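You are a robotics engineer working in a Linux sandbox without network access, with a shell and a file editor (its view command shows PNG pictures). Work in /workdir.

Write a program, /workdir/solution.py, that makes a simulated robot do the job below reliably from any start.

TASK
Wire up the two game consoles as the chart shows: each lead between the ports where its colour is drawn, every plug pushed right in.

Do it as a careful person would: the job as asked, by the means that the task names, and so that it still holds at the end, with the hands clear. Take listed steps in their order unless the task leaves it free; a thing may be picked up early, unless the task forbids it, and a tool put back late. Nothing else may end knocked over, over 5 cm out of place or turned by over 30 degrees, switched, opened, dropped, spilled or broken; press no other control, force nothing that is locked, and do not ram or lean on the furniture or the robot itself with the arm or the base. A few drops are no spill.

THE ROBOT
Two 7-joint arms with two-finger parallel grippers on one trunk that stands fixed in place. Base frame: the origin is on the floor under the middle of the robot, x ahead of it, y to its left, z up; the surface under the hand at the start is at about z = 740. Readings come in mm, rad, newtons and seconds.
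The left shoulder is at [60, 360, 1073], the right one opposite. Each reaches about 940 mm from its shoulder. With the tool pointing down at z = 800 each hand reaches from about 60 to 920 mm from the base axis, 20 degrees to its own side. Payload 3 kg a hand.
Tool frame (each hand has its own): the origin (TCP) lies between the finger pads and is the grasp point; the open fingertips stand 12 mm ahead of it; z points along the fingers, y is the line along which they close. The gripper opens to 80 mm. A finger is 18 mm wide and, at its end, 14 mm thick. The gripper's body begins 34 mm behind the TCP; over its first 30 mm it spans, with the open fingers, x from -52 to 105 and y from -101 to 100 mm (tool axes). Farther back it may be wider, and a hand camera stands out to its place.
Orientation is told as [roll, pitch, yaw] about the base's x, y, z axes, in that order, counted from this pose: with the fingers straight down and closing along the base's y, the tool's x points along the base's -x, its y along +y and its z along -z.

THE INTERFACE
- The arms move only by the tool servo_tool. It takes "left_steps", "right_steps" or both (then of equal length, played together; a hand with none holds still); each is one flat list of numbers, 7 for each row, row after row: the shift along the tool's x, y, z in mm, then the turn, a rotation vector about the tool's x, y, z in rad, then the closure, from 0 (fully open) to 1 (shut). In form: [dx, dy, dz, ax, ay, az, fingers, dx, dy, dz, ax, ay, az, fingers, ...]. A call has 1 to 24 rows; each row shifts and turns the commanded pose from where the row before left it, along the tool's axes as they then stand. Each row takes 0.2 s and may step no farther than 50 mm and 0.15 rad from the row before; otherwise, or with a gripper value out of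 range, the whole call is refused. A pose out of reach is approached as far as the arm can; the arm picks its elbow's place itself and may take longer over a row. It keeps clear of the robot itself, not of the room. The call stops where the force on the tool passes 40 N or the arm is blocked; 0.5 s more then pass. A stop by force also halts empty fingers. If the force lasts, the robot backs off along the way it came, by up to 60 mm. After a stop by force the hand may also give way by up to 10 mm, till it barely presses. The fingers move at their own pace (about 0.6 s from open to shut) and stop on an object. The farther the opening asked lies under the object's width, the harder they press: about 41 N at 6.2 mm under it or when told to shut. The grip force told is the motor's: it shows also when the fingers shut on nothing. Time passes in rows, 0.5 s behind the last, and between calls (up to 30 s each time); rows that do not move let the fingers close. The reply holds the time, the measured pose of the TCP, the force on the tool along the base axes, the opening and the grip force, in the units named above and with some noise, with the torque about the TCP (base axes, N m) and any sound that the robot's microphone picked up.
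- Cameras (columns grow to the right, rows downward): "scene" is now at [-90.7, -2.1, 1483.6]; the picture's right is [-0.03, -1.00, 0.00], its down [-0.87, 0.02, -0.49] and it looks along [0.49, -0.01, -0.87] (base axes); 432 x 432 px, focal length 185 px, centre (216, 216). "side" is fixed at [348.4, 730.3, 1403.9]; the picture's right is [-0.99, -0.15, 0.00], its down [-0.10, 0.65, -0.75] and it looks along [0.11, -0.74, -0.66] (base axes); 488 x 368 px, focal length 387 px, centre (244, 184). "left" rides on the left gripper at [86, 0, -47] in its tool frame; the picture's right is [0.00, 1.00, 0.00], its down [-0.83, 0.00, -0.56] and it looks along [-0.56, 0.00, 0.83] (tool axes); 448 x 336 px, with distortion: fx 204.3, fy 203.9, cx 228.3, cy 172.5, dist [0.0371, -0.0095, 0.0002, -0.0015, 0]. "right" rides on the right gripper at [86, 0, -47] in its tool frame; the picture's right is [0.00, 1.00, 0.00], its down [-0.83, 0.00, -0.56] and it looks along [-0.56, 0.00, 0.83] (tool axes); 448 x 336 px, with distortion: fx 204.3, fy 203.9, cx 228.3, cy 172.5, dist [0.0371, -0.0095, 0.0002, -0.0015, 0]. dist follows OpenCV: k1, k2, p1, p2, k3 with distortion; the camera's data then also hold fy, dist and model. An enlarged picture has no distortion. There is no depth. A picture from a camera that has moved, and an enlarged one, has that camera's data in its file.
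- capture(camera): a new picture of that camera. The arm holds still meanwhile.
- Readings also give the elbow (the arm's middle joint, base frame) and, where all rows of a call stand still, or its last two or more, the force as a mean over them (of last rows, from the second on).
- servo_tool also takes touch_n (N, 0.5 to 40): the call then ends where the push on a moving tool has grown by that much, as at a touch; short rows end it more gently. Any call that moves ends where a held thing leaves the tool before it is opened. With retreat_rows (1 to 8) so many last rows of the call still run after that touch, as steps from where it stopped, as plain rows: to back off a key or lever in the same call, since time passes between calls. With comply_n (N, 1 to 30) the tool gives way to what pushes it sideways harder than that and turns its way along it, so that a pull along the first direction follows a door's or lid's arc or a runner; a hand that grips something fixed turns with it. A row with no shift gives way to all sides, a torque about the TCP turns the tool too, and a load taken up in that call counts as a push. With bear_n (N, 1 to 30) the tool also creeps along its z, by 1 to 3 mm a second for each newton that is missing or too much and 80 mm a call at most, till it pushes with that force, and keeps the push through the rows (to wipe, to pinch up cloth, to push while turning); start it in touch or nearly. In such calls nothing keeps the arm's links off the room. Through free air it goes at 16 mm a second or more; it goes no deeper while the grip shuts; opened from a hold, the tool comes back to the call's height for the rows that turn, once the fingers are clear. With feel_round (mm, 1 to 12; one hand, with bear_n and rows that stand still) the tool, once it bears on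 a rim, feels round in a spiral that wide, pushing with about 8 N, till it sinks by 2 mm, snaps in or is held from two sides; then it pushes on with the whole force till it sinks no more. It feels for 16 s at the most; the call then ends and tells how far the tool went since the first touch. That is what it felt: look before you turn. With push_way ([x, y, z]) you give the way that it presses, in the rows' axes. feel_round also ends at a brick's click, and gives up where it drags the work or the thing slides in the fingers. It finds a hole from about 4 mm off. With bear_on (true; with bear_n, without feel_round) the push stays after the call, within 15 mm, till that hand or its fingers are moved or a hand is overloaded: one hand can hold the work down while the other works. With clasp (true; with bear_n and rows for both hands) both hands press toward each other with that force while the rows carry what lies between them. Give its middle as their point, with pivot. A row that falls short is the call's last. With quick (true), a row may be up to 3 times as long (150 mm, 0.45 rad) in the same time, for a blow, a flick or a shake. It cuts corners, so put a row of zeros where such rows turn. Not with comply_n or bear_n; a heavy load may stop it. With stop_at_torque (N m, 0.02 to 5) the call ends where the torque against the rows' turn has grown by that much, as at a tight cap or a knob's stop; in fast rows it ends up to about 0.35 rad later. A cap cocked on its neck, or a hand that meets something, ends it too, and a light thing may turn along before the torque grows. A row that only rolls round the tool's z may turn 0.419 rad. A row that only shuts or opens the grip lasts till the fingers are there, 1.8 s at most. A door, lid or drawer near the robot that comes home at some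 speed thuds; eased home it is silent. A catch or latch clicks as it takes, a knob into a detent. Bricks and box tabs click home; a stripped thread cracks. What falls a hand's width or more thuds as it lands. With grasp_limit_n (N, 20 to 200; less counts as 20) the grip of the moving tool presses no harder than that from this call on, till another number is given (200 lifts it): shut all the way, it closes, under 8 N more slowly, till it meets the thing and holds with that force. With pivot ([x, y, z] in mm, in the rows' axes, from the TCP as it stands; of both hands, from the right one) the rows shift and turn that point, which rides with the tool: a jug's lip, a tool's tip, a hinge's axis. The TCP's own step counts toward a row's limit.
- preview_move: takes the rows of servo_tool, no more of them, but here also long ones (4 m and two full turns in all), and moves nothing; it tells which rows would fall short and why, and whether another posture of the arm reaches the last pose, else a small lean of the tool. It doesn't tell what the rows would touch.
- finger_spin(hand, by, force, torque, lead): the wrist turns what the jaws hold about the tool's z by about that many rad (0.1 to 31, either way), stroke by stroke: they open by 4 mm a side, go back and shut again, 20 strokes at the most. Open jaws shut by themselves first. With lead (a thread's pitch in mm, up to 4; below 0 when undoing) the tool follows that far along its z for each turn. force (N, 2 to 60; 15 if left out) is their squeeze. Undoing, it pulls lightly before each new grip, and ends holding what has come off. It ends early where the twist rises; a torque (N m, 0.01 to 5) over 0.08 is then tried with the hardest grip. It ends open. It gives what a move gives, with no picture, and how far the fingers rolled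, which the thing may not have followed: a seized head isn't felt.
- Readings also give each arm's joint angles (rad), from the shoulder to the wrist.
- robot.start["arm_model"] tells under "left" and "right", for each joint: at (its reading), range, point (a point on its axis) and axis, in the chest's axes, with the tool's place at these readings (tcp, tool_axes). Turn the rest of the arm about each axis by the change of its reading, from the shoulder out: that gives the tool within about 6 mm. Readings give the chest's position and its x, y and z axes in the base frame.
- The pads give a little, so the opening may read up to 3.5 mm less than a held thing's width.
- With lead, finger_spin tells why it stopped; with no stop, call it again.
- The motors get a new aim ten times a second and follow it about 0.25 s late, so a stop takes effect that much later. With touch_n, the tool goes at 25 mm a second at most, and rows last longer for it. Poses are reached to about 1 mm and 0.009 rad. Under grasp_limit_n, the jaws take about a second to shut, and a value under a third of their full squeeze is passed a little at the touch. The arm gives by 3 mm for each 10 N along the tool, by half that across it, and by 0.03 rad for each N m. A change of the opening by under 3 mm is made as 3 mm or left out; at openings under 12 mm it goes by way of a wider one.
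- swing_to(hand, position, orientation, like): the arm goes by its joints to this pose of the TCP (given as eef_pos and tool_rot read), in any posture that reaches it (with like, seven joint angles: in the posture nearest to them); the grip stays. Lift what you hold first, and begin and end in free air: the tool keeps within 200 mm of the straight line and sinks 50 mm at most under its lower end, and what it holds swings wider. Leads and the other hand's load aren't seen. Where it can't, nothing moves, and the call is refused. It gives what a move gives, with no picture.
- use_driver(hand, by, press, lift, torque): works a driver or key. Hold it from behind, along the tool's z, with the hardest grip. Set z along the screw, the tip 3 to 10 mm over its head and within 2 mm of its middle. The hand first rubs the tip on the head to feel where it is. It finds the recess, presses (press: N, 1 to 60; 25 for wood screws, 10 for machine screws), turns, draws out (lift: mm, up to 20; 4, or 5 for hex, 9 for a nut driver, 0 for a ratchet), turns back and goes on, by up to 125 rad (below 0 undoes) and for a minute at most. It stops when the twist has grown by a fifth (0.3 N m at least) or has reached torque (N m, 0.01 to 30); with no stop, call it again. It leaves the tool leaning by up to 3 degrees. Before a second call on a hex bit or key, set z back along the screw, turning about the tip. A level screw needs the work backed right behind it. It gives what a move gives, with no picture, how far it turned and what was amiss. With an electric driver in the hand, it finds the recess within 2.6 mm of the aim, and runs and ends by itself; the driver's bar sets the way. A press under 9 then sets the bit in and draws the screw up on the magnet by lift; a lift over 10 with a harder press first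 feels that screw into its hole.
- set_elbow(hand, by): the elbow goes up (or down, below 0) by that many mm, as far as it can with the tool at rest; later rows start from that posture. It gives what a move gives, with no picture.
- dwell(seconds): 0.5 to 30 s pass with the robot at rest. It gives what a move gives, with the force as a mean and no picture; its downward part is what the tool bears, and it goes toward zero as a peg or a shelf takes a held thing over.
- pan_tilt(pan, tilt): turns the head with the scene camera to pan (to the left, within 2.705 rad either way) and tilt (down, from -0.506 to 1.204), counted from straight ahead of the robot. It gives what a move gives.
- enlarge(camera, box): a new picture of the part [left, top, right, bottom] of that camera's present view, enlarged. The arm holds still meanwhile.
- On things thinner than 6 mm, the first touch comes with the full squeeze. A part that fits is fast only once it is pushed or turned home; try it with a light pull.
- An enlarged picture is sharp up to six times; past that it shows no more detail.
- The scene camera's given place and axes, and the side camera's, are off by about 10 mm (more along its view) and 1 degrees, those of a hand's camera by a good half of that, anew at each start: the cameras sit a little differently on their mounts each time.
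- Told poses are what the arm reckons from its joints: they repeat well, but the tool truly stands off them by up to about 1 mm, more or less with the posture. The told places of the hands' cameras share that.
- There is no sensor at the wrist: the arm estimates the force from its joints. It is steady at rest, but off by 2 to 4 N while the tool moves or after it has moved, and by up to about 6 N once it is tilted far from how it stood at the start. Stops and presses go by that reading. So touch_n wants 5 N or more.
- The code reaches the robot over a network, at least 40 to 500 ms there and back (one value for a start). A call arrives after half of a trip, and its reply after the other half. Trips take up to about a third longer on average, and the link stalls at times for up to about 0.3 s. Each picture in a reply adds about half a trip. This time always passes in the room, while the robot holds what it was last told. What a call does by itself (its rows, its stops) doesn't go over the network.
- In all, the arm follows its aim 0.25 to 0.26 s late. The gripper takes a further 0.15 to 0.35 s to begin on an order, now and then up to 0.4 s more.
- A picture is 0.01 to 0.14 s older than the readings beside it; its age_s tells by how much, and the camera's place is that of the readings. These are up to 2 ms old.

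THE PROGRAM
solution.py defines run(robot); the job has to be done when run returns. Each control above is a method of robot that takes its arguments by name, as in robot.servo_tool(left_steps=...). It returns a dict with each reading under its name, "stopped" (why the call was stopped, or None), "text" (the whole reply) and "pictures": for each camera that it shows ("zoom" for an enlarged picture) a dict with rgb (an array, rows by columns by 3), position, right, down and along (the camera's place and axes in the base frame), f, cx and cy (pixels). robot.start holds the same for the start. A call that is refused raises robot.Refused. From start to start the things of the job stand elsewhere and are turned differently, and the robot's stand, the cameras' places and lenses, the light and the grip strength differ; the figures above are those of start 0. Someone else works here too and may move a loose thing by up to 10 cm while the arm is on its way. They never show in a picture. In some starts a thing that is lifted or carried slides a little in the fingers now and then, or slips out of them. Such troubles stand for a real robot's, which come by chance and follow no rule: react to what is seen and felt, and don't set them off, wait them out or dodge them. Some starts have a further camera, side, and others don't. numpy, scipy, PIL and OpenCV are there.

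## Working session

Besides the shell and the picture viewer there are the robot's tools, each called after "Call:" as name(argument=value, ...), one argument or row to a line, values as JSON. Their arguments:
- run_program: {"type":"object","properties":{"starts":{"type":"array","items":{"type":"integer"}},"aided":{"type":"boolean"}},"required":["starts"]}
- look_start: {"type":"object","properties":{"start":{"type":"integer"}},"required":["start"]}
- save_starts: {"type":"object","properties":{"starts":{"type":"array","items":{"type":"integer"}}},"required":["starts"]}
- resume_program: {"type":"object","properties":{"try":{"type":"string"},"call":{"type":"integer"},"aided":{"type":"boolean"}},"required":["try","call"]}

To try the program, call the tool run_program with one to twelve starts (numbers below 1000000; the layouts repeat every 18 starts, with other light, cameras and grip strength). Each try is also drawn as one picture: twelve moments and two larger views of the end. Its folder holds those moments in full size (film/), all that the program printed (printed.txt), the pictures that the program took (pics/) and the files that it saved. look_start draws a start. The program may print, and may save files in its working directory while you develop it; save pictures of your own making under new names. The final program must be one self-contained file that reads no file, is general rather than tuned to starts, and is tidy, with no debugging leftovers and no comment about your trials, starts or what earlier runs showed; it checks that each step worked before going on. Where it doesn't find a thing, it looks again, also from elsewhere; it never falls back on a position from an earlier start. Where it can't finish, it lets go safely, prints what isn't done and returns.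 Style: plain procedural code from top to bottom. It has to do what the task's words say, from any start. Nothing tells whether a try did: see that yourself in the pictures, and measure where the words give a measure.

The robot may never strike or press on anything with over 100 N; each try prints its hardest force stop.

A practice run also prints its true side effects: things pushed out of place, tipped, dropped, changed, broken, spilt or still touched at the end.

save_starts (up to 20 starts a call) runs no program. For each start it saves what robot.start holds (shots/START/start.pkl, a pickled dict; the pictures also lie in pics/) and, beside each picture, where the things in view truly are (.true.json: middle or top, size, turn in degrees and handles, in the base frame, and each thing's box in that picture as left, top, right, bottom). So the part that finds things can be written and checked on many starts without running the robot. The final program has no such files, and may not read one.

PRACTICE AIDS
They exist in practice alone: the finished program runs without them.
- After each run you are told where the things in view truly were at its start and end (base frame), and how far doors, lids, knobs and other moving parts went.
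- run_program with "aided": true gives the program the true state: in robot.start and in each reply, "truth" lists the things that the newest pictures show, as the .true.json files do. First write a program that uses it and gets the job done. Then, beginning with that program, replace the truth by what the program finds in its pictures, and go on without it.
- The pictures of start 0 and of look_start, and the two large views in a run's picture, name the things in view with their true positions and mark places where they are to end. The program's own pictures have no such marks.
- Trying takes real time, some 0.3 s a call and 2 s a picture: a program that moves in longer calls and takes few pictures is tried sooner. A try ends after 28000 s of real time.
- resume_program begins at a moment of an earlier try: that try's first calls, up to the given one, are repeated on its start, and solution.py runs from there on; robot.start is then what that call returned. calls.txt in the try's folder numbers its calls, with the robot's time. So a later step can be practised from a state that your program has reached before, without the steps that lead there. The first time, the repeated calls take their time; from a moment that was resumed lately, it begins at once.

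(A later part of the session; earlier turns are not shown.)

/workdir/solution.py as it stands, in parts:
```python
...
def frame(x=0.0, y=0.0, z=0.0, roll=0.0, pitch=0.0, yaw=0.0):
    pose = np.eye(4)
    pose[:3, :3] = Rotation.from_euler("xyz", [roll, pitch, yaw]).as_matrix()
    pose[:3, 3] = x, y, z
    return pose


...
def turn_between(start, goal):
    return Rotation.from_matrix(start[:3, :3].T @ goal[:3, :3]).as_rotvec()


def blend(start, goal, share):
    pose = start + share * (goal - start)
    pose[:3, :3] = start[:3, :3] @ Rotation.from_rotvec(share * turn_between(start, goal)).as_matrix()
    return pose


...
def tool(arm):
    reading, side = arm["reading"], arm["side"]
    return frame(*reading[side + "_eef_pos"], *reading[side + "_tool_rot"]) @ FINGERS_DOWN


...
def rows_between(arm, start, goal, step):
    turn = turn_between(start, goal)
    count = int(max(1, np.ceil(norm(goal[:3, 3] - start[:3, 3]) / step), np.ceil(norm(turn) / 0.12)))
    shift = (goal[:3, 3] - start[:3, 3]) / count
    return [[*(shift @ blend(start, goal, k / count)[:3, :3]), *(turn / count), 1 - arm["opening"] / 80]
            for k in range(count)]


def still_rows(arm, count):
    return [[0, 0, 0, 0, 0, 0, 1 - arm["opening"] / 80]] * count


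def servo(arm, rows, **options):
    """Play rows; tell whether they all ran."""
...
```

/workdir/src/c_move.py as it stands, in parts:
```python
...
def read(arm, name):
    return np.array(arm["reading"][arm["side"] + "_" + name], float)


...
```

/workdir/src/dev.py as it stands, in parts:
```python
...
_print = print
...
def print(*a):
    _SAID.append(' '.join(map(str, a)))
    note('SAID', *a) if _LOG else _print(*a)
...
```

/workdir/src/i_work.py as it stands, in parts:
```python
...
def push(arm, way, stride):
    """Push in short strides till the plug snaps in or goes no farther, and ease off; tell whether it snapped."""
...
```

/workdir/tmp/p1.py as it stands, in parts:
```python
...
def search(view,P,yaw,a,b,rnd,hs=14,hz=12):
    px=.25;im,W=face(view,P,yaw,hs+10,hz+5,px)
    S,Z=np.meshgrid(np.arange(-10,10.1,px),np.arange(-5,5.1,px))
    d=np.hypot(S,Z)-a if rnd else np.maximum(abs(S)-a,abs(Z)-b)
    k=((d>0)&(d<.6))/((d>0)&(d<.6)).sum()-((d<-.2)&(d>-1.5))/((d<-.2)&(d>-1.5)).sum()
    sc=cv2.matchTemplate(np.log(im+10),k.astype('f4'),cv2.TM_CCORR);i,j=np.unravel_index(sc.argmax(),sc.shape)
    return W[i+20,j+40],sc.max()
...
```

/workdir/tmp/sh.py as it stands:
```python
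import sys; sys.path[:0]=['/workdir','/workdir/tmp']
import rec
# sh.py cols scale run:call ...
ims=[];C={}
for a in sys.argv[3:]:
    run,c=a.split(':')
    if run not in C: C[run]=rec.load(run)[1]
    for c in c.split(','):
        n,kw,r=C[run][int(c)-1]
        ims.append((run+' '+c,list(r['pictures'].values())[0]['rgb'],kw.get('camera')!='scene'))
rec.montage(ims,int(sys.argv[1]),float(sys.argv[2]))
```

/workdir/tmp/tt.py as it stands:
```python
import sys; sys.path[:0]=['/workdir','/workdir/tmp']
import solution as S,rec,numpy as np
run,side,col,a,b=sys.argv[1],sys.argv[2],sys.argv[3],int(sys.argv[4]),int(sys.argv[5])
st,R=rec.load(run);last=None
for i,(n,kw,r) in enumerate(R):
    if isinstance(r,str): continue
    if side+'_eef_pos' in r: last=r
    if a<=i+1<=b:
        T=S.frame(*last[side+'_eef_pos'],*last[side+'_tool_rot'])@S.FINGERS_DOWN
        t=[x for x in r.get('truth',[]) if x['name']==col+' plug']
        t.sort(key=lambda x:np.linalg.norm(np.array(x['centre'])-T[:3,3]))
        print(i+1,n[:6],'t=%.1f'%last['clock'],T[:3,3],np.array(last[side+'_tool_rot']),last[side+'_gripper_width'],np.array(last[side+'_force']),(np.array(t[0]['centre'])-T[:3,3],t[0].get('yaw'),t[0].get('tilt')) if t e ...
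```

```bash
cd /workdir; python3 tmp/sh.py 4 1.0 017_start1:244,249,257,296,298,311,361,363
```

```text
Traceback (most recent call last):
  File "/workdir/tmp/sh.py", line 10, in <module>
    ims.append((run+' '+c,list(r['pictures'].values())[0]['rgb'],kw.get('camera')!='scene'))
                          ~~~~~~~~~~~~~~~~~~~~~~~~~~~~^^^
IndexError: list index out of range
```

View /workdir/tmp/m.png

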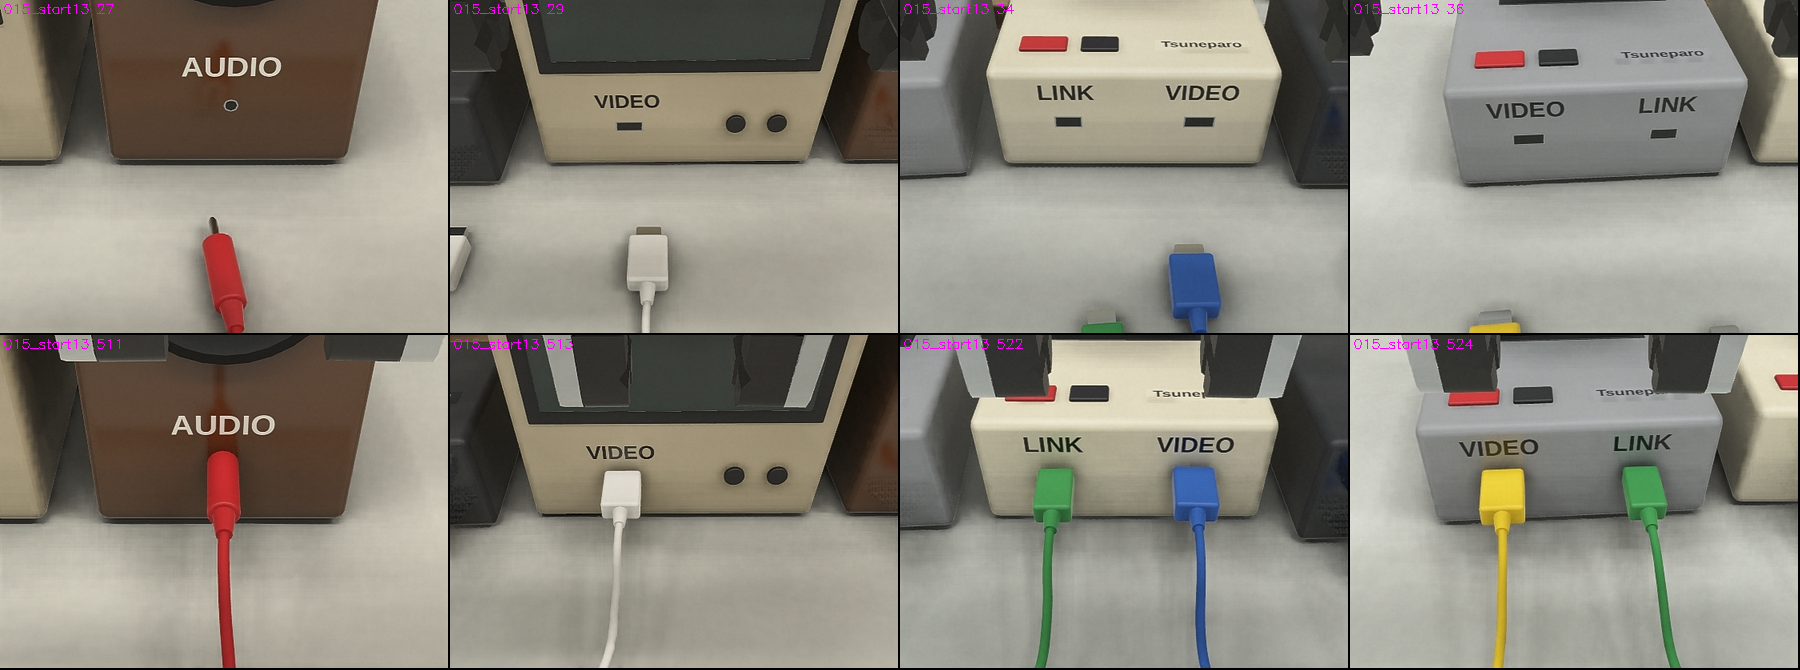

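```bash
cd /workdir; python3 tmp/sh.py 3 1.3 017_start1:244,257,296,361,399,422; python3 tmp/tt.py 017_start1 left yellow 316 361 | awk 'NR<10 || NR>38' | cut -c1-200
```

```text
316 servo_ t=447.5 [430.6 347.7 783.3] [ 0.   -0.1   0.26] 20.2 [-2.8 -1.6  0.9] (array([ 4.4,  1.3, -9.3]), -75.0, 90)
317 servo_ t=449.9 [433.6 348.  783.4] [ 0.   -0.1   0.26] 20.2 [-7.7 -2.4  1.9] (array([ 4.4,  1. , -9.4]), -75.0, 90)
318 servo_ t=451.5 [434.2 348.5 783.6] [ 0.   -0.1   0.26] 20.2 [-10.2  -5.3   2.4] (array([ 3.8,  1.5, -9.6]), -75.0, 90)
319 servo_ t=453.1 [436.  349.6 783.2] [ 0.   -0.1   0.26] 20.2 [-11.5  -5.1   5.7] (array([ 4. ,  1.4, -9.2]), -75.0, 90)
320 servo_ t=454.7 [437.3 350.3 782.7] [ 0.01 -0.09  0.26] 20.2 [-14.1  -5.4   9.8] (array([ 3.7,  0.7, -8.7]), -75.0, 91)
321 servo_ t=456.3 [438.5 350.4 782.9] [ 0.01 -0.09  0.26] 20.2 [-5.9  0.2 -5.1] (array([ 3.5,  1.6, -8.9]), -75.0, 91)
322 servo_ t=457.9 [440.  351.1 782.6] [ 0.   -0.09  0.26] 20.2 [-8.5 -2.8 -0.3] (array([ 4. ,  0.9, -9.6]), -75.0, 91)
323 servo_ t=459.5 [442.4 351.6 782.9] [ 0.   -0.09  0.26] 20.2 [-8.   0.2 -3.4] (array([ 3.6,  1.4, -8.9]), -75.0, 91)
324 servo_ t=461.1 [443.5 351.9 782.8] [ 0.   -0.09  0.26] 20.2 [-7.3  0.2 -3.8] (array([ 3.5,  1.1, -8.8]), -75.0, 91)
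354 servo_ t=509.5 [486.6 363.6 786.6] [ 0.   -0.09  0.26] 20.2 [-6.6  0.5 -4.7] (array([ 3.4,  0.4, -8.6]), -75.0, 90)
355 servo_ t=511.1 [488.4 363.7 786.8] [ 0.   -0.09  0.26] 20.2 [-7.1  0.9 -4.7] (array([ 3.6,  1.3, -8.8]), -75.0, 90)
356 servo_ t=512.9 [484.1 361.8 785.3] [ 0.   -0.09  0.26] 20.2 [-3.8 -0.1 -4.7] (array([ 3.9,  1.2, -9.3]), -75.0, 90)
357 servo_ t=515.0 [484.2 361.6 785.6] [ 0.   -0.09  0.26] 31.3 [-1.7 -0.8  2.6] (array([  2.8,   1.4, -11.6]), -75.0, 90)
358 servo_ t=516.4 [481.5 360.9 821. ] [-0.   -0.1   0.26] 31.3 [-0.4  0.5  1.4] (array([  5.5,   2.1, -47. ]), -75.0, 90)
359 servo_ t=519.5 [ 429.   399.2 1060.7] [ 0.01  0.   -0.  ] 31.3 [-1.4 -2.  -0.8] (array([  58. ,  -36.2, -286.7]), -75.0, 90)
360 servo_ t=521.3 [354.1 321.6 899.7] [-0.   -0.15  0.01] 31.3 [ 0.5 -0.6  2.9] (array([ 132.9,   41.4, -125.7]), -75.0, 90)
361 enlarg t=521.3 [354.1 321.6 899.7] [-0.   -0.15  0.01] 31.3 [ 0.5 -0.6  2.9] (array([ 132.9,   41.4, -125.7]), -75.0, 90)
```

View /workdir/tmp/m.png

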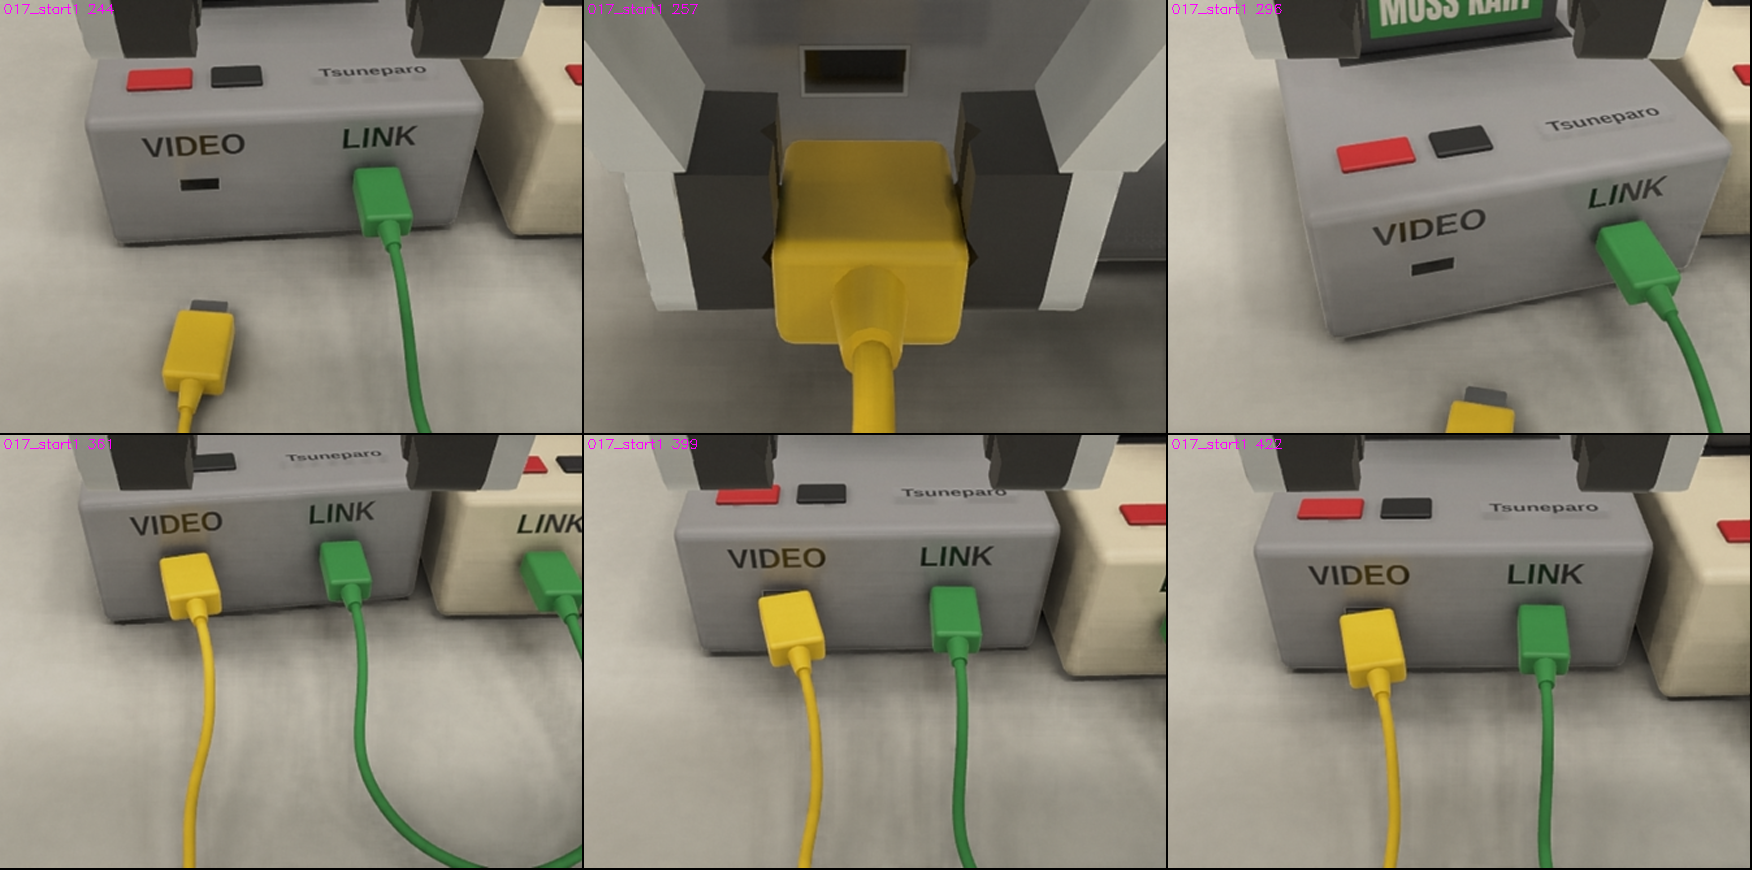

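```bash
cd /workdir; awk '/===== speaker/{n++} n>=1' runs/017_start14/log.txt | head -120 | cut -c1-150; python3 tmp/tt.py 017_start14 right red 355 381 | cut -c1-170
```

```text
[337] ===== speaker AUDIO red right 0
[339] front speaker [ 724.07 -430.98] -0.01 0.50 1.00
[339] ports speaker AUDIO 1.00 0.00 0.30 0.05
[341] loose red [ 681.18 -411.71] 0.00 0.97
[341] loose red [ 559.68 -136.72] 2.09 0.63
[341] loose red [ 594.92 -207.57] -1.18 0.59
[341] loose red [ 610.18 -411.71] 3.14 0.56
[344] hover red [ 679.29 -411.08] 0.02 [-1.89  0.63] 1.00 spot [ 661.93 -452.59]
[345] grip 0.50 0.77 23.00 [-18.69   0.    22.11] True
[348] closed 10.2 34.2 0.15 [-2.1  3.3  2.7]
[352] held red [ 0.34 -0.06 -0.52] [ 0.    0.62 -0.02] 0.89 lack 0 roll 0.00
[352] port speaker AUDIO [ 0.    0.24 -0.35] [ 724.08 -429.74  772.95] 0.50 1.00
[357] lined [-13.57   0.12  -0.4 ] [-0.9  2.2  2.2] [-0.18  0.69 -0.05  2.12 -0.69 -0.21  0.5 ]
[358]   push [ 3.4 -0.2  0.1] 5.40 [-5.4  0.4  0.2]
[359]   push [ 3.9 -0.2  0.1] 7.10 [-7.1  0.5 -0.8]
[360]   push [6.4 0.1 0.1] 5.40 [-5.4 -0.1  0.3]
[361]   push [ 7.6 -0.3  0. ] 7.00 [-7.  -0.4  1. ]
[362]   push [ 8.  -0.3 -0.1] 9.10 [-9.1 -0.4  1. ]
[363]   push [ 8.4 -0.2 -0.2] 11.89 [-11.9  -0.9   0.2]
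[364]   push [ 9.4 -0.2 -0.4] 14.50 [-14.5  -0.6   0.7]
[365]   push [10.6  0.  -0.6] 15.40 [-15.4  -0.4   0.9]
[366]   push [10.9  0.  -0.8] 21.00 [-21.    0.3   2.2]
[367]   push [10.9  0.  -0.8] 23.60 [-23.6   0.6   2.8]
[368]   push [11.1  0.  -0.8] 28.50 [-28.5   0.2   4.2]
[369]   push [12.  -0.1 -0.7] 29.80 [-29.8   0.4   4.4]
[370]   push [14.  -0.3 -0.9] 29.60 [-29.6  -0.1   4.8]
[371]   push [15.1 -0.2 -0.8] 30.40 [-30.4   0.2   4.9]
[372]   push [16.7 -0.3 -1.1] 30.60 [-30.6   0.2   5.1]
[373]   push [20.  -0.6 -0.2] 30.01 [-30.    1.2   4.3]
[374]   push [21.3 -1.   1.3] 32.13 [-32.1   4.7   5. ]
[375]   eased [21.6 -1.2  1.2] [-10.8  -1.3   0.4]
[376] SAID At the speaker AUDIO: the red plug did not go into the speaker AUDIO port.
[376] TROUBLE the red plug did not go into the speaker AUDIO port
[380] ===== speaker AUDIO red right 1
[382] front speaker [ 717.48 -429.92] -0.01 0.50 1.00
[382] ports speaker AUDIO 0.00 0.40 0.30 0.04
[384] loose red [ 656.18 -451.51] 0.00 0.98
[384] loose red [ 558.68 -137.52] 2.09 0.65
[384] loose red [ 594.92 -210.37] -1.18 0.60
[384] loose red [ 594.06 -226.02] 1.31 0.55
[387] hover red [ 653.74 -453.12] -0.03 [-2.43 -1.61] 1.00 spot [ 656.25 -410.01]
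[388] grip 0.50 0.77 23.00 [-18.69   0.    22.11] True
[391] closed 10.2 34.0 -0.05 [-1.7  3.7  2. ]
[395] held red [ 0.54 -0.05 -0.92] [-0.   -0.36 -0.16] 0.91 lack 0 roll 0.00
[395] port speaker AUDIO [ 0.    0.51 -0.58] [ 717.97 -429.41  772.72] 0.50 1.00
[400] lined [-13.43   0.32  -0.11] [-1.2  1.9  2.9] [-0.15  0.7  -0.14  2.06 -1.07 -0.22  0.89]
[401]   push [ 3.8 -0.2  0.1] 3.40 [-3.4 -0.2 -1. ]
[402]   push [ 4.8 -0.2  0.1] 5.79 [-5.8 -0.9 -0.1]
[403]   push [ 6.5 -0.4  0. ] 4.10 [-4.1  0.  -0.3]
[404]   push [ 7.9 -0.3 -0.2] 4.60 [-4.6 -0.1 -0.1]
[405]   push [ 8.4 -0.5 -0.2] 7.90 [-7.9 -0.1  0.4]
[406]   push [ 8.9 -0.6 -0.6] 10.10 [-10.1   0.1   0.8]
[407]   push [11.  -0.5 -0.6] 8.50 [-8.5  0.3 -0.9]
[408]   push [13.3 -0.6 -0.8] 8.71 [-8.7  0.6 -1.7]
[409]   push [13.4 -0.6 -0.8] 11.21 [-11.2   0.7  -0.8]
[410]   push [15.2 -0.6 -1. ] 9.80 [-9.8  0.  -0.2]
[411]   push [16.7 -0.3 -1.2] 10.29 [-10.3  -0.3  -0.2]
[412]   push [16.8 -0.4 -1.2] 16.19 [-16.2  -0.3   1.1]
[413]   push [16.9 -0.4 -1.2] 19.00 [-19.    0.1   1.9]
[414]   push [17.8 -1.1 -1.1] 21.88 [-21.9  -1.1   2.6]
[415]   push [17.8 -1.1 -1.1] 24.48 [-24.5  -1.1   3.1]
[416]   push [18.5 -1.2 -1.1] 28.47 [-28.5  -1.5   3.8]
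[417]   push [20.3 -1.1 -1.3] 28.98 [-29.   -1.4   4.2]
[418]   push [21.4 -1.1 -1.3] 29.19 [-29.2  -0.7   4. ]
[419]   push [23.  -1.3 -1.3] 29.69 [-29.7  -0.6   4.2]
[420]   push [25.5 -1.5  0.1] 31.59 [-31.6  -0.2   0.8]
[421]   eased [25.8 -1.4  0.2] [-8.2 -1.4 -1.6]
[422] STOPPED servo_tool stopped in row 8 (right hand): the force on the tool changed by as much as was asked; the commanded pose now lies on the row'
[426] front speaker [ 718.23 -429.93] -0.01 0.50 1.00
[426] lettering speaker [ 718.5  -428.43] -0.01 0.95
[426] in port speaker AUDIO [-2.99  0.42  0.  ] 1.00
[426] SAID At the speaker AUDIO: the plug in the speaker AUDIO port is not home.
[426] TROUBLE the plug in the speaker AUDIO port is not home
[426] ===== speaker AUDIO red right 2
[429] front speaker [ 719.39 -428.44] -0.01 0.50 1.00
[429] lettering speaker [ 719.88 -429.7 ] -0.01 0.96
[429] in port speaker AUDIO [-3.08  0.4   0.  ] 1.00
[433]   push [0.  0.  0.1] 6.01 [-6.   0.5  0.6]
[434]   push [0.  0.2 0. ] 12.40 [-12.4   0.4   1.4]
[435]   push [ 0.7 -0.6 -0.2] 13.03 [-13.    2.1   0.3]
[436]   push [ 1.2 -0.5 -0.7] 15.72 [-15.7   1.3   1.4]
[437]   push [ 3.8 -0.6 -0.9] 14.62 [-14.6   1.6  -0.9]
[438]   push [ 5.4 -0.7 -0.9] 13.40 [-13.4   0.4   0.4]
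[439]   push [ 6.4 -1.4 -0.7] 15.70 [-15.7   0.3  -0.2]
[440]   push [ 6.9 -1.4 -0.9] 20.38 [-20.4  -1.2   0.4]
[441]   push [ 7.7 -1.3 -1. ] 21.89 [-21.9  -0.5   1. ]
[442] heard: snap
[442]   push [ 9.4 -1.2 -0.7] 23.39 [-23.4  -0.8   1.8]
[443]   eased [ 9.4 -1.2 -0.7] [-8.7 -1.2 -0.4]
[447] front speaker [ 724.83 -429.78] -0.01 0.50 1.00
[447] lettering speaker [ 725.32 -430.53] -0.01 0.96
[447] in port speaker AUDIO [0.08 0.51 0.  ] 1.00
[449] front speaker [ 724.61 -430.55] 0.00 0.50 1.00
[449] lettering speaker [ 725.11 -430.8 ] 0.00 0.96
[449] in port speaker AUDIO [0.06 0.45 0.  ] 1.00
[451] front monitor [ 724.77 -265.69] -0.01 0.50 1.00
[451] lettering monitor [ 724.77 -265.69] 0.01 0.96
[451] in port monitor VIDEO [-0.23  0.2   0.  ] 1.00
[453] front switch [725.11 -39.23] -0.00 0.39 0.79
[453] lettering switch [724.61 -39.22] -0.00 0.94
[453] in port switch IN 1 [ 0.26 -0.89  0.  ] 0.98
[453] in port switch IN 2 [ 0.2  -0.11  0.  ] 1.00
[453] in port switch AUDIO [ 0.41 -0.2   0.  ] 1.00
[453] in port switch OUT [-0.49  0.25  0.  ] 0.88
[456] front cream console [708.4  177.12] -0.02 0.50 0.97
[456] lettering cream console [708.16 177.13] -0.02 0.98
[456] in port cream console LINK [-0.52  0.03  0.  ] 0.82
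[456] in port cream console VIDEO [0.45 0.33 0.  ] 0.94
[458] front grey console [718.42 352.65] 0.10 0.48 1.00
[458] lettering grey console [717.59 353.31] 0.10 0.96
[458] in port grey console VIDEO [0.27 0.26 0.  ] 1.00
[458] in port grey console LINK [0.74 0.4  0.  ] 1.00
[459] SAID All ten plugs are home.
355 servo_ t=543.3 [ 680.3 -429.4  783.2] [-0.   -0.51 -0.01] 10.2 [-1.3  2.7  2.1] (array([ 14.7,  -0.6, -10.2]), -90.0, 90)
356 servo_ t=544.5 [ 681.5 -429.4  784.5] [-0.   -0.51 -0.01] 10.2 [-0.8  2.5  2. ] (array([ 15.5,  -0.6, -10.5]), -90.0, 91)
357 servo_ t=545.7 [ 683.1 -429.3  783.5] [-0.   -0.51 -0.01] 10.2 [-0.9  2.2  2.2] (array([ 14.9,   0.3, -10.5]), -90.0, 91)
358 servo_ t=548.3 [ 686.5 -429.5  783.6] [-0.   -0.51 -0.01] 10.2 [-6.3  2.6  2.4] (array([ 15.5,   0.5, -10.6]), -90.0, 91)
359 servo_ t=549.9 [ 687.  -429.5  783.6] [-0.   -0.5  -0.01] 10.2 [-8.   2.7  1.4] (array([ 16. ,   0.5, -10.6]), -90.0, 91)
360 servo_ t=551.5 [ 689.5 -429.2  783.6] [-0.   -0.5  -0.01] 10.2 [-6.3  2.1  2.5] (array([ 15.5,  -0.8, -10.6]), -90.0, 92)
361 servo_ t=553.1 [ 690.7 -429.6  783.5] [-0.   -0.5  -0.01] 10.2 [-7.9  1.8  3.2] (array([ 15.3,  -0.4, -10.5]), -90.0, 92)
362 servo_ t=554.7 [ 691.1 -429.6  783.4] [-0.   -0.5  -0.01] 10.2 [-10.    1.8   3.2] (array([ 14.9,  -0.4, -10.4]), -90.0, 92)
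363 servo_ t=556.3 [ 691.5 -429.5  783.3] [-0.   -0.5  -0.01] 10.2 [-12.8   1.3   2.4] (array([ 15.5,  -0.5, -10.3]), -90.0, 92)
364 servo_ t=557.9 [ 692.5 -429.5  783.1] [-0.   -0.5  -0.01] 10.2 [-15.4   1.6   2.9] (array([ 15.5,  -0.5, -10.1]), -90.0, 92)
365 servo_ t=559.5 [ 693.7 -429.3  782.9] [-0.   -0.5  -0.01] 10.2 [-16.3   1.8   3.1] (array([15.3, -0.7, -9.9]), -90.0, 93)
366 servo_ t=561.0 [ 694.  -429.3  782.7] [-0.   -0.49 -0.01] 10.2 [-21.9   2.5   4.4] (array([15. , -0.7, -9.7]), -90.0, 93)
367 servo_ t=562.6 [ 694.  -429.3  782.7] [-0.   -0.49 -0.01] 10.2 [-24.5   2.8   5. ] (array([15. , -0.7, -9.7]), -90.0, 93)
368 servo_ t=564.2 [ 694.2 -429.3  782.7] [-0.   -0.49 -0.01] 10.2 [-29.4   2.4   6.4] (array([14.8, -0.7, -9.7]), -90.0, 93)
369 servo_ t=565.8 [ 695.1 -429.4  782.8] [-0.   -0.49 -0.01] 10.2 [-30.7   2.6   6.6] (array([13.9, -0.6, -9.8]), -90.0, 93)
370 servo_ t=567.4 [ 697.1 -429.6  782.6] [-0.   -0.49 -0.01] 10.5 [-30.5   2.1   7. ] (array([11.9, -0.4, -9.6]), -90.0, 93)
371 servo_ t=569.0 [ 698.2 -429.5  782.7] [-0.   -0.49 -0.01] 10.5 [-31.3   2.4   7.1] (array([10.8, -0.5, -9.7]), -90.0, 93)
372 servo_ t=570.6 [ 699.8 -429.6  782.4] [-0.   -0.49 -0.01] 10.5 [-31.5   2.4   7.3] (array([ 9.2, -0.4, -9.4]), -90.0, 93)
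373 servo_ t=572.2 [ 703.1 -429.9  783.3] [ 0.   -0.51  0.  ] 10.5 [-30.9   3.4   6.5] (array([ 6.9, -0.1, -9.3]), -90.0, 92)
374 servo_ t=573.8 [ 704.4 -430.3  784.8] [ 0.   -0.52 -0.  ] 10.5 [-33.    6.9   7.2] (array([ 6.6,  0.3, -9.8]), -90.0, 92)
375 servo_ t=576.4 [ 704.7 -430.5  784.7] [ 0.   -0.53 -0.  ] 10.5 [-11.7   0.9   2.6] (array([ 7.3,  0.5, -9.7]), -90.0, 91)
376 servo_ t=580.2 [ 687.  -429.3  784.2] [ 0.  -0.5 -0. ] 10.5 [-0.8  1.1  2.1] (array([  7. ,   0.3, -10.2]), -90.0, 90)
377 servo_ t=581.8 [ 634.4 -451.9  792. ] [ 0.   -0.5  -0.01] 10.5 [-0.5  1.9  2.1] (array([  6.6,  -0.1, -10. ]), -91.0, 90)
378 servo_ t=585.2 [ 634.7 -451.7  756.1] [ 0.   -0.5  -0.01] 10.5 [-0.6  2.6  2.5] (array([  6.3,  -0.3, -10.1]), -91.0, 90)
379 servo_ t=586.8 [ 634.7 -451.7  756. ] [ 0.   -0.5  -0.01] 22.4 [-0.9  2.4  2. ] (array([  7.3,  -1.3, -10. ]), -92.0, 90)
380 servo_ t=588.8 [ 600.9 -451.6  817.9] [ 0.   -0.5  -0.01] 22.4 [-0.8  2.5  0.6] (array([ 41.1,  -1.4, -71.9]), -92.0, 90)
381 servo_ t=590.6 [ 608.3 -430.2  900.5] [-0.   -0.15  0.  ] 22.4 [-1.5  1.6  1.7] (array([  33.7,  -22.8, -154.5]), -92.0, 90)
```

```bash
cd /workdir; cat > tmp/ps.py <<'E'
import sys,re,glob,numpy as np
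# one line per push: port, yaw before, travel, peak force, snap, last side force, yaw after
for f in sorted(sum([glob.glob(f'runs/{r}*/log.txt') for r in sys.argv[2:]],[])):
    L=open(f).read().split('\n');cur=None
    for i,l in enumerate(L):
        m=re.search(r'===== (.*)',l)
        if m: cur=m[1];P=[];snap=False
        m=re.search(r'(front|lettering) .*\] (\S+) ',l)
        if m: yaw=float(re.search(r'\] (\S+) \S+( \S+)?$',l)[1])
        m=re.search(r'lined \[(.*?)\]',l)
        if m: lined=np.array(m[1].split(),float)
        if 'heard' in l and 'snap' in l: snap=True
        m=re.search(r'push \[(.*?)\] (\S+) \[(.*?)\]',l)
        if m: P.append(np.r_[np.array(m[1].split(),float),float(m[2]),np.array(m[3].split(),float)])
        if 'eased' in l:
            P=np.array(P);after=next((float(re.search(r'\] (\S+) \S+$',x)[1]) for x in L[i:] if 'lettering' in x and 'SAID' not in x),9)
            slide=P[-1,0]+lined[0]
            if not snap or slide>float(sys.argv[1]): print(f[5:-8],cur,'yaw %.2f>%.2f'%(yaw,after),'lined',lined[1:],'slide %.0f'%slide,'peak %.0f'%P[:,3].max(),'side',P[:,5].min(),P[:,5].max(),'z',P[:,6].min(),P[:,6].max(),'' if snap else 'NOSNAP')
            P=[];snap=False
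E
python3 tmp/ps.py 4 017 | grep -v "start1 grey console VIDEO yellow left [23]" | cut -c1-160
```

```text
017_start1 grey console VIDEO yellow left 0 yaw 0.08>0.26 lined [0.12 0.8 ] slide 20 peak 31 side -2.4 5.7 z -8.6 4.2 NOSNAP
017_start1 grey console VIDEO yellow left 1 yaw 0.26>0.15 lined [0.32 0.11] slide 47 peak 12 side -3.8 3.2 z -7.0 8.9 NOSNAP
017_start1 grey console VIDEO yellow left 0 yaw 0.00>0.01 lined [-0.28 -0.11] slide -12 peak 32 side -2.3 0.9 z 1.5 9.2 NOSNAP
017_start1 grey console VIDEO yellow left 1 yaw 0.00>0.01 lined [-0.28 -0.11] slide -6 peak 31 side -3.1 0.6 z 0.9 7.8 NOSNAP
017_start1 grey console VIDEO yellow left 0 yaw -0.00>0.01 lined [-0.28 -0.11] slide -8 peak 32 side -1.0 2.4 z 0.2 5.7 NOSNAP
017_start1 grey console VIDEO yellow left 1 yaw 0.01>0.01 lined [-0.28 -0.11] slide -7 peak 31 side -0.3 3.2 z 1.6 6.3 NOSNAP
017_start1 grey console VIDEO yellow left 0 yaw 0.00>0.01 lined [-0.28 -0.11] slide -1 peak 32 side -0.5 6.3 z 0.7 6.7 NOSNAP
017_start1 grey console VIDEO yellow left 1 yaw 0.01>0.01 lined [-0.28 -0.11] slide -11 peak 31 side 0.0 5.5 z 1.6 4.4 NOSNAP
017_start12 cream console LINK green left 0 yaw -0.03>-0.06 lined [-0.13 -0.05] slide 16 peak 15 side -0.6 3.1 z -3.2 1.6 
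017_start12 cream console VIDEO blue left 0 yaw -0.07>-0.01 lined [-0.86  0.25] slide 6 peak 16 side -5.8 2.4 z -0.6 3.9 
017_start14 cream console LINK green left 0 yaw -0.02>-0.04 lined [0.06 0.27] slide 5 peak 14 side 0.1 2.8 z 1.6 3.8 
017_start14 speaker AUDIO red right 0 yaw -0.01>-0.01 lined [ 0.12 -0.4 ] slide 8 peak 32 side -0.9 4.7 z -0.8 5.1 NOSNAP
017_start14 speaker AUDIO red right 1 yaw -0.01>-0.01 lined [ 0.32 -0.11] slide 12 peak 32 side -1.5 0.7 z -1.7 4.2 NOSNAP
017_start19 grey console VIDEO yellow left 0 yaw 0.07>0.01 lined [0.02 0.09] slide 24 peak 19 side -3.3 2.6 z -6.5 2.2 
017_start21 speaker AUDIO red right 0 yaw 0.00>0.00 lined [ 0.38 -0.79] slide 21 peak 16 side -0.1 3.5 z -0.7 3.7 
017_start31 switch OUT white right 0 yaw -0.00>0.08 lined [0.13 0.08] slide 16 peak 22 side -3.6 0.0 z -0.9 1.2 
```

```bash
cd /workdir
cat > tmp/pg.py <<'E'
import sys,re,glob,numpy as np
for f in sorted(sum([glob.glob(f'runs/{r}*/log.txt') for r in sys.argv[1:]],[])):
    L=open(f).read().split('\n');P=[];snap=False;s='';G=[]
    for l in L:
        m=re.search(r'===== .* (\w+) (left|right) \d',l)
        if m: cur=m[1]
        m=re.search(r'closed (\S+) (\S+)',l)
        if m: G.append(float(m[2]))
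        if 'heard' in l and 'snap' in l: snap=True
        m=re.search(r'push \[(.*?)\] (\S+) ',l)
        if m: P.append(float(m[2]))
        if 'eased' in l:
            s+=' %s%.0f%s'%(cur[0],max(P),'' if snap else '!');P=[];snap=False
    print(f[5:-8].ljust(12),'grip %.0f'%np.median(G),s[:75])
E
python3 tmp/pg.py 014 015 017
```

```text
014_start0   grip 41  g12 g27! g13 b10 b16 w12 w14 y15 y19 r17 r18
014_start16  grip 40  g13 g18 b15 b14 w10 w14 y10 y14 r11 r20
014_start4   grip 36  g9 g14 b14 b14 w10 w13 y12 y16 r11 r25
014_start9   grip 33  g14 g10 b13 b12 w10 y11 y15 r10
015_start1   grip 29  g15 g12 b14 b13 w20 w20
015_start10  grip 27  g10 g10 b16 b14 w15 w10 y12 y16 r12 r11
015_start13  grip 35  g12 g16 b10 b14 w15 w16 y11 y12 r16 r10
015_start17  grip 30  g12 g14 b14 b19 w16 w12 y10 y13 r10 r20
015_start18  grip 24  g14 g10 b15 b18 w11 w10 y9 y13 r19 r11
015_start2   grip 27  g12 g11 b13 b14 w13 w13 y17 y14 r31 r9
015_start3   grip 29  g14 g15 b12 b16 w12 w13 y16 y18 r17 r21
015_start5   grip 35  g16 g12 b10 b12 w19 w16 y14 y16 r14 r13
015_start6   grip 43  g12 g18 b14 b12 w16 w10 y13 y13 r8 r18
015_start7   grip 34  g18 g15 b12 b12 w20 w14 y11 y13 r12 r10
015_start8   grip 44  g11 g12 b12 b15 w16 w11 y13 y16 r10 r11
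015_start9   grip 33  g14 g10 b11 b15 w16 w8 y11 y17 r14 r11
017_start1   grip 29  g16 g14 b12 b14 w17 w18 y31! y12! y32! y32! y17 r18 r15 y32! y31! y32! y31
017_start11  grip 44  g14 g14 b17 b12 w11 w17 y17 y13 r19 r8
017_start12  grip 27  g14 g15 b16 b15 w17 w12 y14 y17 r19 r10
017_start14  grip 34  g12 g14 b13 b14 w14 w14 y14 y18 r16 r32! r32! r23
017_start15  grip 39  g14 g12 b14 b12 w13 w9 y13 y13 r10 r11
017_start19  grip 33  g17 g15 b15 b12 w13 w15 y19 y11 r11 r20
017_start21  grip 40  g16 g13 b16 b18 w15 w14 y13 y17 r12 r16
017_start22  grip 31  g16 g14 b11 b14 w14 w19 y17 y11 r15 r13
017_start27  grip 26  g13 g14 b17 b14 w14 w11 y10 y18 r13 r12
017_start31  grip 28  g14 g11 b12 b14 w22 w11 y14 y12 r17 r18
017_start34  grip 24  g15 g11 b13 b14 w14 w12 y16 y15 r20 r16
017_start36  grip 39  g11 g15 b13 b10 w13 w15 y15 y12 r9 r10
```

```bash
cd /workdir; cat > tmp/exp1.py <<'E'

def push2(arm, aim, stride, mode):
    way = aim[:3, 0]
    rest, start = read(arm, "force"), tool(arm)[:3, 3]
    m0 = read(arm, "moment")
    load, side = 0.0, np.zeros(3)
    for k in range(45):
        plug = tool(arm) @ arm["held"]
        turned = blend(plug, aim, 0.7 if mode & 1 else 0)
        give = 0.12 * np.sign(side) * np.maximum(abs(side) - 1.5, 0) * bool(mode & 2)
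        turned[:3, 3] = plug[:3, 3] + stride * way + give
        ran = servo(arm, rows_between(arm, tool(arm), turned @ inv(arm["held"]), 0.75) + still_rows(arm, 2))
        stride = 1.0
        force = read(arm, "force") - rest
        load = -force @ way
        side = force + load * way
        snapped = "snap" in arm["reading"]["text"]
        t = [x for x in arm["reading"].get("truth", []) if x["name"] == COL + " plug"]
        t.sort(key=lambda x: norm(np.array(x["centre"]) - tool(arm)[:3, 3]))
        _print("%2d" % k, tool(arm)[:3, 3] - start, "%.1f" % load, side[1:], read(arm, "moment") - m0, 100 * turn_between(aim, tool(arm) @ arm["held"]), [(x["centre"], x["yaw"], x["tilt"]) for x in t[:1]], "SNAP" * snapped)
        if snapped or not ran or load > 29:
            break

def run(robot):
    global COL
    SIDE, COL, HELD, YAW, MODE = PARAMS
    arm = {"robot": robot, "side": SIDE, "reading": robot.start, "opening": 0.0, "held": HELD}
    push2(arm, frame(yaw=YAW), 4.5, MODE)
E
mk(){ cat src/[a-z]_*.py src/dev.py tmp/exp1.py > solution.py; echo "PARAMS = $1" >> solution.py; }; declare -f mk > tmp/mk.sh
mk '"right","red",inv(grip_pose(np.eye(4),"red",0.5,27))@frame(0.34,-0.06,-0.52,pitch=0.0062),-0.01,3'; python3 -m py_compile solution.py
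```

```text
(no output)
```

Call:
resume_program(
  try="017_start14",
  call=357,
  aided=true,
)

```text
start 14: the program ran to its end; ended at 572 s after 16 calls; force stops 0; side effects: games red lead b is still touched; picture: runs/018_start14/film.png
truly, at the start (base frame, mm): yellow lead middle [478.0, 183.0, 742.0]; yellow plug middle [632.0, 369.0, 746.0], turned -93.0 degrees; yellow plug middle [608.0, -20.0, 746.0], turned -93.0 degrees; green lead middle [460.0, 263.0, 745.0]; green plug middle [549.0, 294.0, 745.0], turned -103.0 degrees; green plug middle [537.0, 199.0, 745.0], turned -101.0 degrees; blue lead middle [501.0, 70.0, 743.0]; blue plug middle [578.0, 127.0, 746.0], turned -82.0 degrees; blue plug middle [590.0, 35.0, 746.0], turned -82.0 degrees; red lead middle [529.0, -223.0, 743.0]; red plug middle [675.0, -51.0, 746.0], turned -89.0 degrees; red plug middle [667.0, -410.0, 746.0], turned -93.0 degrees; white lead middle [529.0, -141.0, 744.0]; white plug middle [630.0, -125.0, 746.0], turned -115.0 degrees; white plug middle [583.0, -226.0, 746.0], turned -115.0 degrees; small monitor middle [825.0, -268.0, 841.0], turned -90.0 degrees
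truly, at the end (base frame, mm): yellow lead middle [561.0, 184.0, 750.0]; yellow plug middle [700.0, 386.0, 774.0], turned -84.0 degrees; yellow plug middle [710.0, -10.0, 774.0], turned -90.0 degrees; green lead middle [617.0, 266.0, 762.0]; green plug middle [707.0, 317.0, 774.0], turned -85.0 degrees; green plug middle [694.0, 212.0, 774.0], turned -90.0 degrees; blue lead middle [619.0, 92.0, 762.0]; blue plug middle [693.0, 143.0, 774.0], turned -92.0 degrees; blue plug middle [710.0, 47.0, 774.0], turned -90.0 degrees; red lead middle [591.0, -248.0, 751.0]; red plug middle [713.0, -70.0, 774.0], turned -90.0 degrees; red plug middle [708.0, -430.0, 773.0], turned -91.0 degrees; white lead middle [626.0, -183.0, 757.0]; white plug middle [710.0, -127.0, 773.0], turned -90.0 degrees; white plug middle [709.0, -237.0, 774.0], turned -90.0 degrees; speaker middle [791.0, -430.0, 826.0], turned -90.0 degrees
 0 [3.7 0.1 0.2] 4.7 [ 0.25 -0.2 ] [ 0.16 -0.07  0.02] [-0.18  0.22  0.4 ] [([702.0, -429.0, 773.0], -90.0, 91)] 
 1 [4.2 0.1 0.1] 5.8 [0.14 0.5 ] [ 0.15 -0.01 -0.04] [-0.18  0.22  0.4 ] [([702.0, -429.0, 773.0], -90.0, 91)] 
 2 [ 6.1  0.1 -0.1] 4.9 [-0.75  0.2 ] [ 0.03 -0.02 -0.08] [ 0.79  0.32 -0.46] [([704.0, -429.0, 773.0], -91.0, 92)] 
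 3 [ 6.5 -0.2 -0.4] 4.9 [-1.15 -0.2 ] [ 0.18 -0.06  0.04] [ 0.   -0.18  0.3 ] [([705.0, -429.0, 773.0], -90.0, 92)] 
 4 [ 7.6  0.1 -0.1] 5.6 [-0.06 -0.1 ] [ 0.    0.01 -0.05] [ 0.18  0.22 -0.1 ] [([706.0, -429.0, 773.0], -91.0, 92)] 
 5 [ 7.6  0.1 -0.2] 5.6 [-0.06  0.  ] [ 0.    0.02 -0.05] [ 0.18  0.22 -0.1 ] [([706.0, -429.0, 773.0], -91.0, 92)] 
 6 [ 8.   0.1 -0.3] 7.7 [-0.38  0.2 ] [-0.01  0.06 -0.03] [ 0.    0.32 -0.2 ] [([706.0, -429.0, 773.0], -91.0, 93)] 
 7 [ 8.5  0.3 -0.9] 10.8 [-0.21  0.5 ] [ 0.07 -0.01 -0.01] [ 0.    0.52 -0.2 ] [([707.0, -429.0, 773.0], -91.0, 94)] 
 8 [ 8.9  0.  -1. ] 13.4 [-0.43 -0.4 ] [0.13 0.02 0.08] [-0.17 -0.38  0.6 ] [([707.0, -430.0, 773.0], -90.0, 94)] 
 9 [ 8.8  0.2 -0.7] 14.6 [ 0.25 -0.3 ] [ 0.18 -0.12  0.08] [-0.18  0.52 -0.1 ] [([707.0, -429.0, 773.0], -91.0, 94)] 
10 [10.4  0.  -0.6] 15.2 [-0.85 -1.5 ] [ 0.03 -0.01  0.04] [-0.17 -0.18 -0.1 ] [([708.0, -430.0, 773.0], -91.0, 93)] 
11 [10.4  0.  -0.6] 18.9 [-0.19 -0.7 ] [0.07 0.01 0.02] [-0.17  0.02 -0.2 ] [([708.0, -430.0, 773.0], -91.0, 93)] 
12 [10.4  0.  -0.6] 21.7 [0.08 0.1 ] [0.05 0.04 0.05] [-0.09  0.22 -0.15] [([708.0, -430.0, 773.0], -91.0, 93)] 
13 [10.5  0.  -0.6] 24.4 [0.26 0.7 ] [0.06 0.05 0.03] [-0.09  0.32 -0.15] [([708.0, -430.0, 773.0], -91.0, 93)] 
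14 [10.5  0.  -0.6] 27.6 [0.02 3.2 ] [0.05 0.08 0.01] [-0.09  0.32 -0.15] [([708.0, -430.0, 773.0], -91.0, 93)] 
15 [10.9 -0.2 -0.7] 29.7 [0.5 1.9] [ 0.11  0.12 -0.12] [0.79 0.52 0.23] [([708.0, -430.0, 773.0], -91.0, 93)]
```

```bash
cd /workdir; cat > tmp/exp1.py <<'E'

def push2(arm, home, stride, mode):
    way = home[:3, 0]
    rest, start = read(arm, "force"), tool(arm)[:3, 3]
    load, side, stalls = 0.0, 0.0, 0
    for k in range(60):
        plug = tool(arm) @ arm["held"]
        along, across, _ = (inv(home) @ plug)[:3, 3]
        pitch = yaw = 0
        if load > 17 or stalls:
            stalls += 1
            if mode & 2:
                pitch, yaw = 0.04 * np.sin(stalls * np.pi / 4), 0
        aim = blend(plug, home @ frame(along, across, 0, pitch=pitch, yaw=yaw), 0.6)
        shift = home @ [stride, 0.12 * np.sign(side) * max(abs(side) - 1.5, 0), 0, 0]
        ran = servo(arm, rows_between(arm, tool(arm), frame(*shift[:3]) @ aim @ inv(arm["held"]), 0.75) + still_rows(arm, 2))
        load, side, up = (read(arm, "force") - rest) @ home[:3, :3] * [-1, 1, 1]
        stride = np.clip((25 - load) / 5, -0.5, 1.0)
        snapped = "snap" in arm["reading"]["text"]
        t = [x for x in arm["reading"].get("truth", []) if x["name"] == COL + " plug"]
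        t.sort(key=lambda x: norm(np.array(x["centre"]) - tool(arm)[:3, 3]))
        _print("%2d" % k, (inv(home) @ tool(arm) @ arm["held"])[:3, 3], "%.1f %.1f %.1f" % (load, side, up), 100 * turn_between(home, tool(arm) @ arm["held"]), [(x["centre"], x["yaw"], x["tilt"]) for x in t[:1]], "SNAP" * snapped)
        if snapped or not ran or stalls > 16:
            break

def run(robot):
    global COL
    SIDE, COL, HELD, YAW, LINED, MODE = PARAMS
    arm = {"robot": robot, "side": SIDE, "reading": robot.start, "opening": 0.0, "held": HELD}
    home = frame(*(tool(arm) @ HELD)[:3, 3], yaw=YAW) @ frame(*-np.array(LINED))
    push2(arm, home, 4.5, MODE)
E
. tmp/mk.sh; mk '"right","red",inv(grip_pose(np.eye(4),"red",0.5,27))@frame(0.34,-0.06,-0.52,pitch=0.0062),-0.01,[-13.57,0.12,-0.4],2'; python3 -m py_compile solution.py
```

```text
(no output)
```

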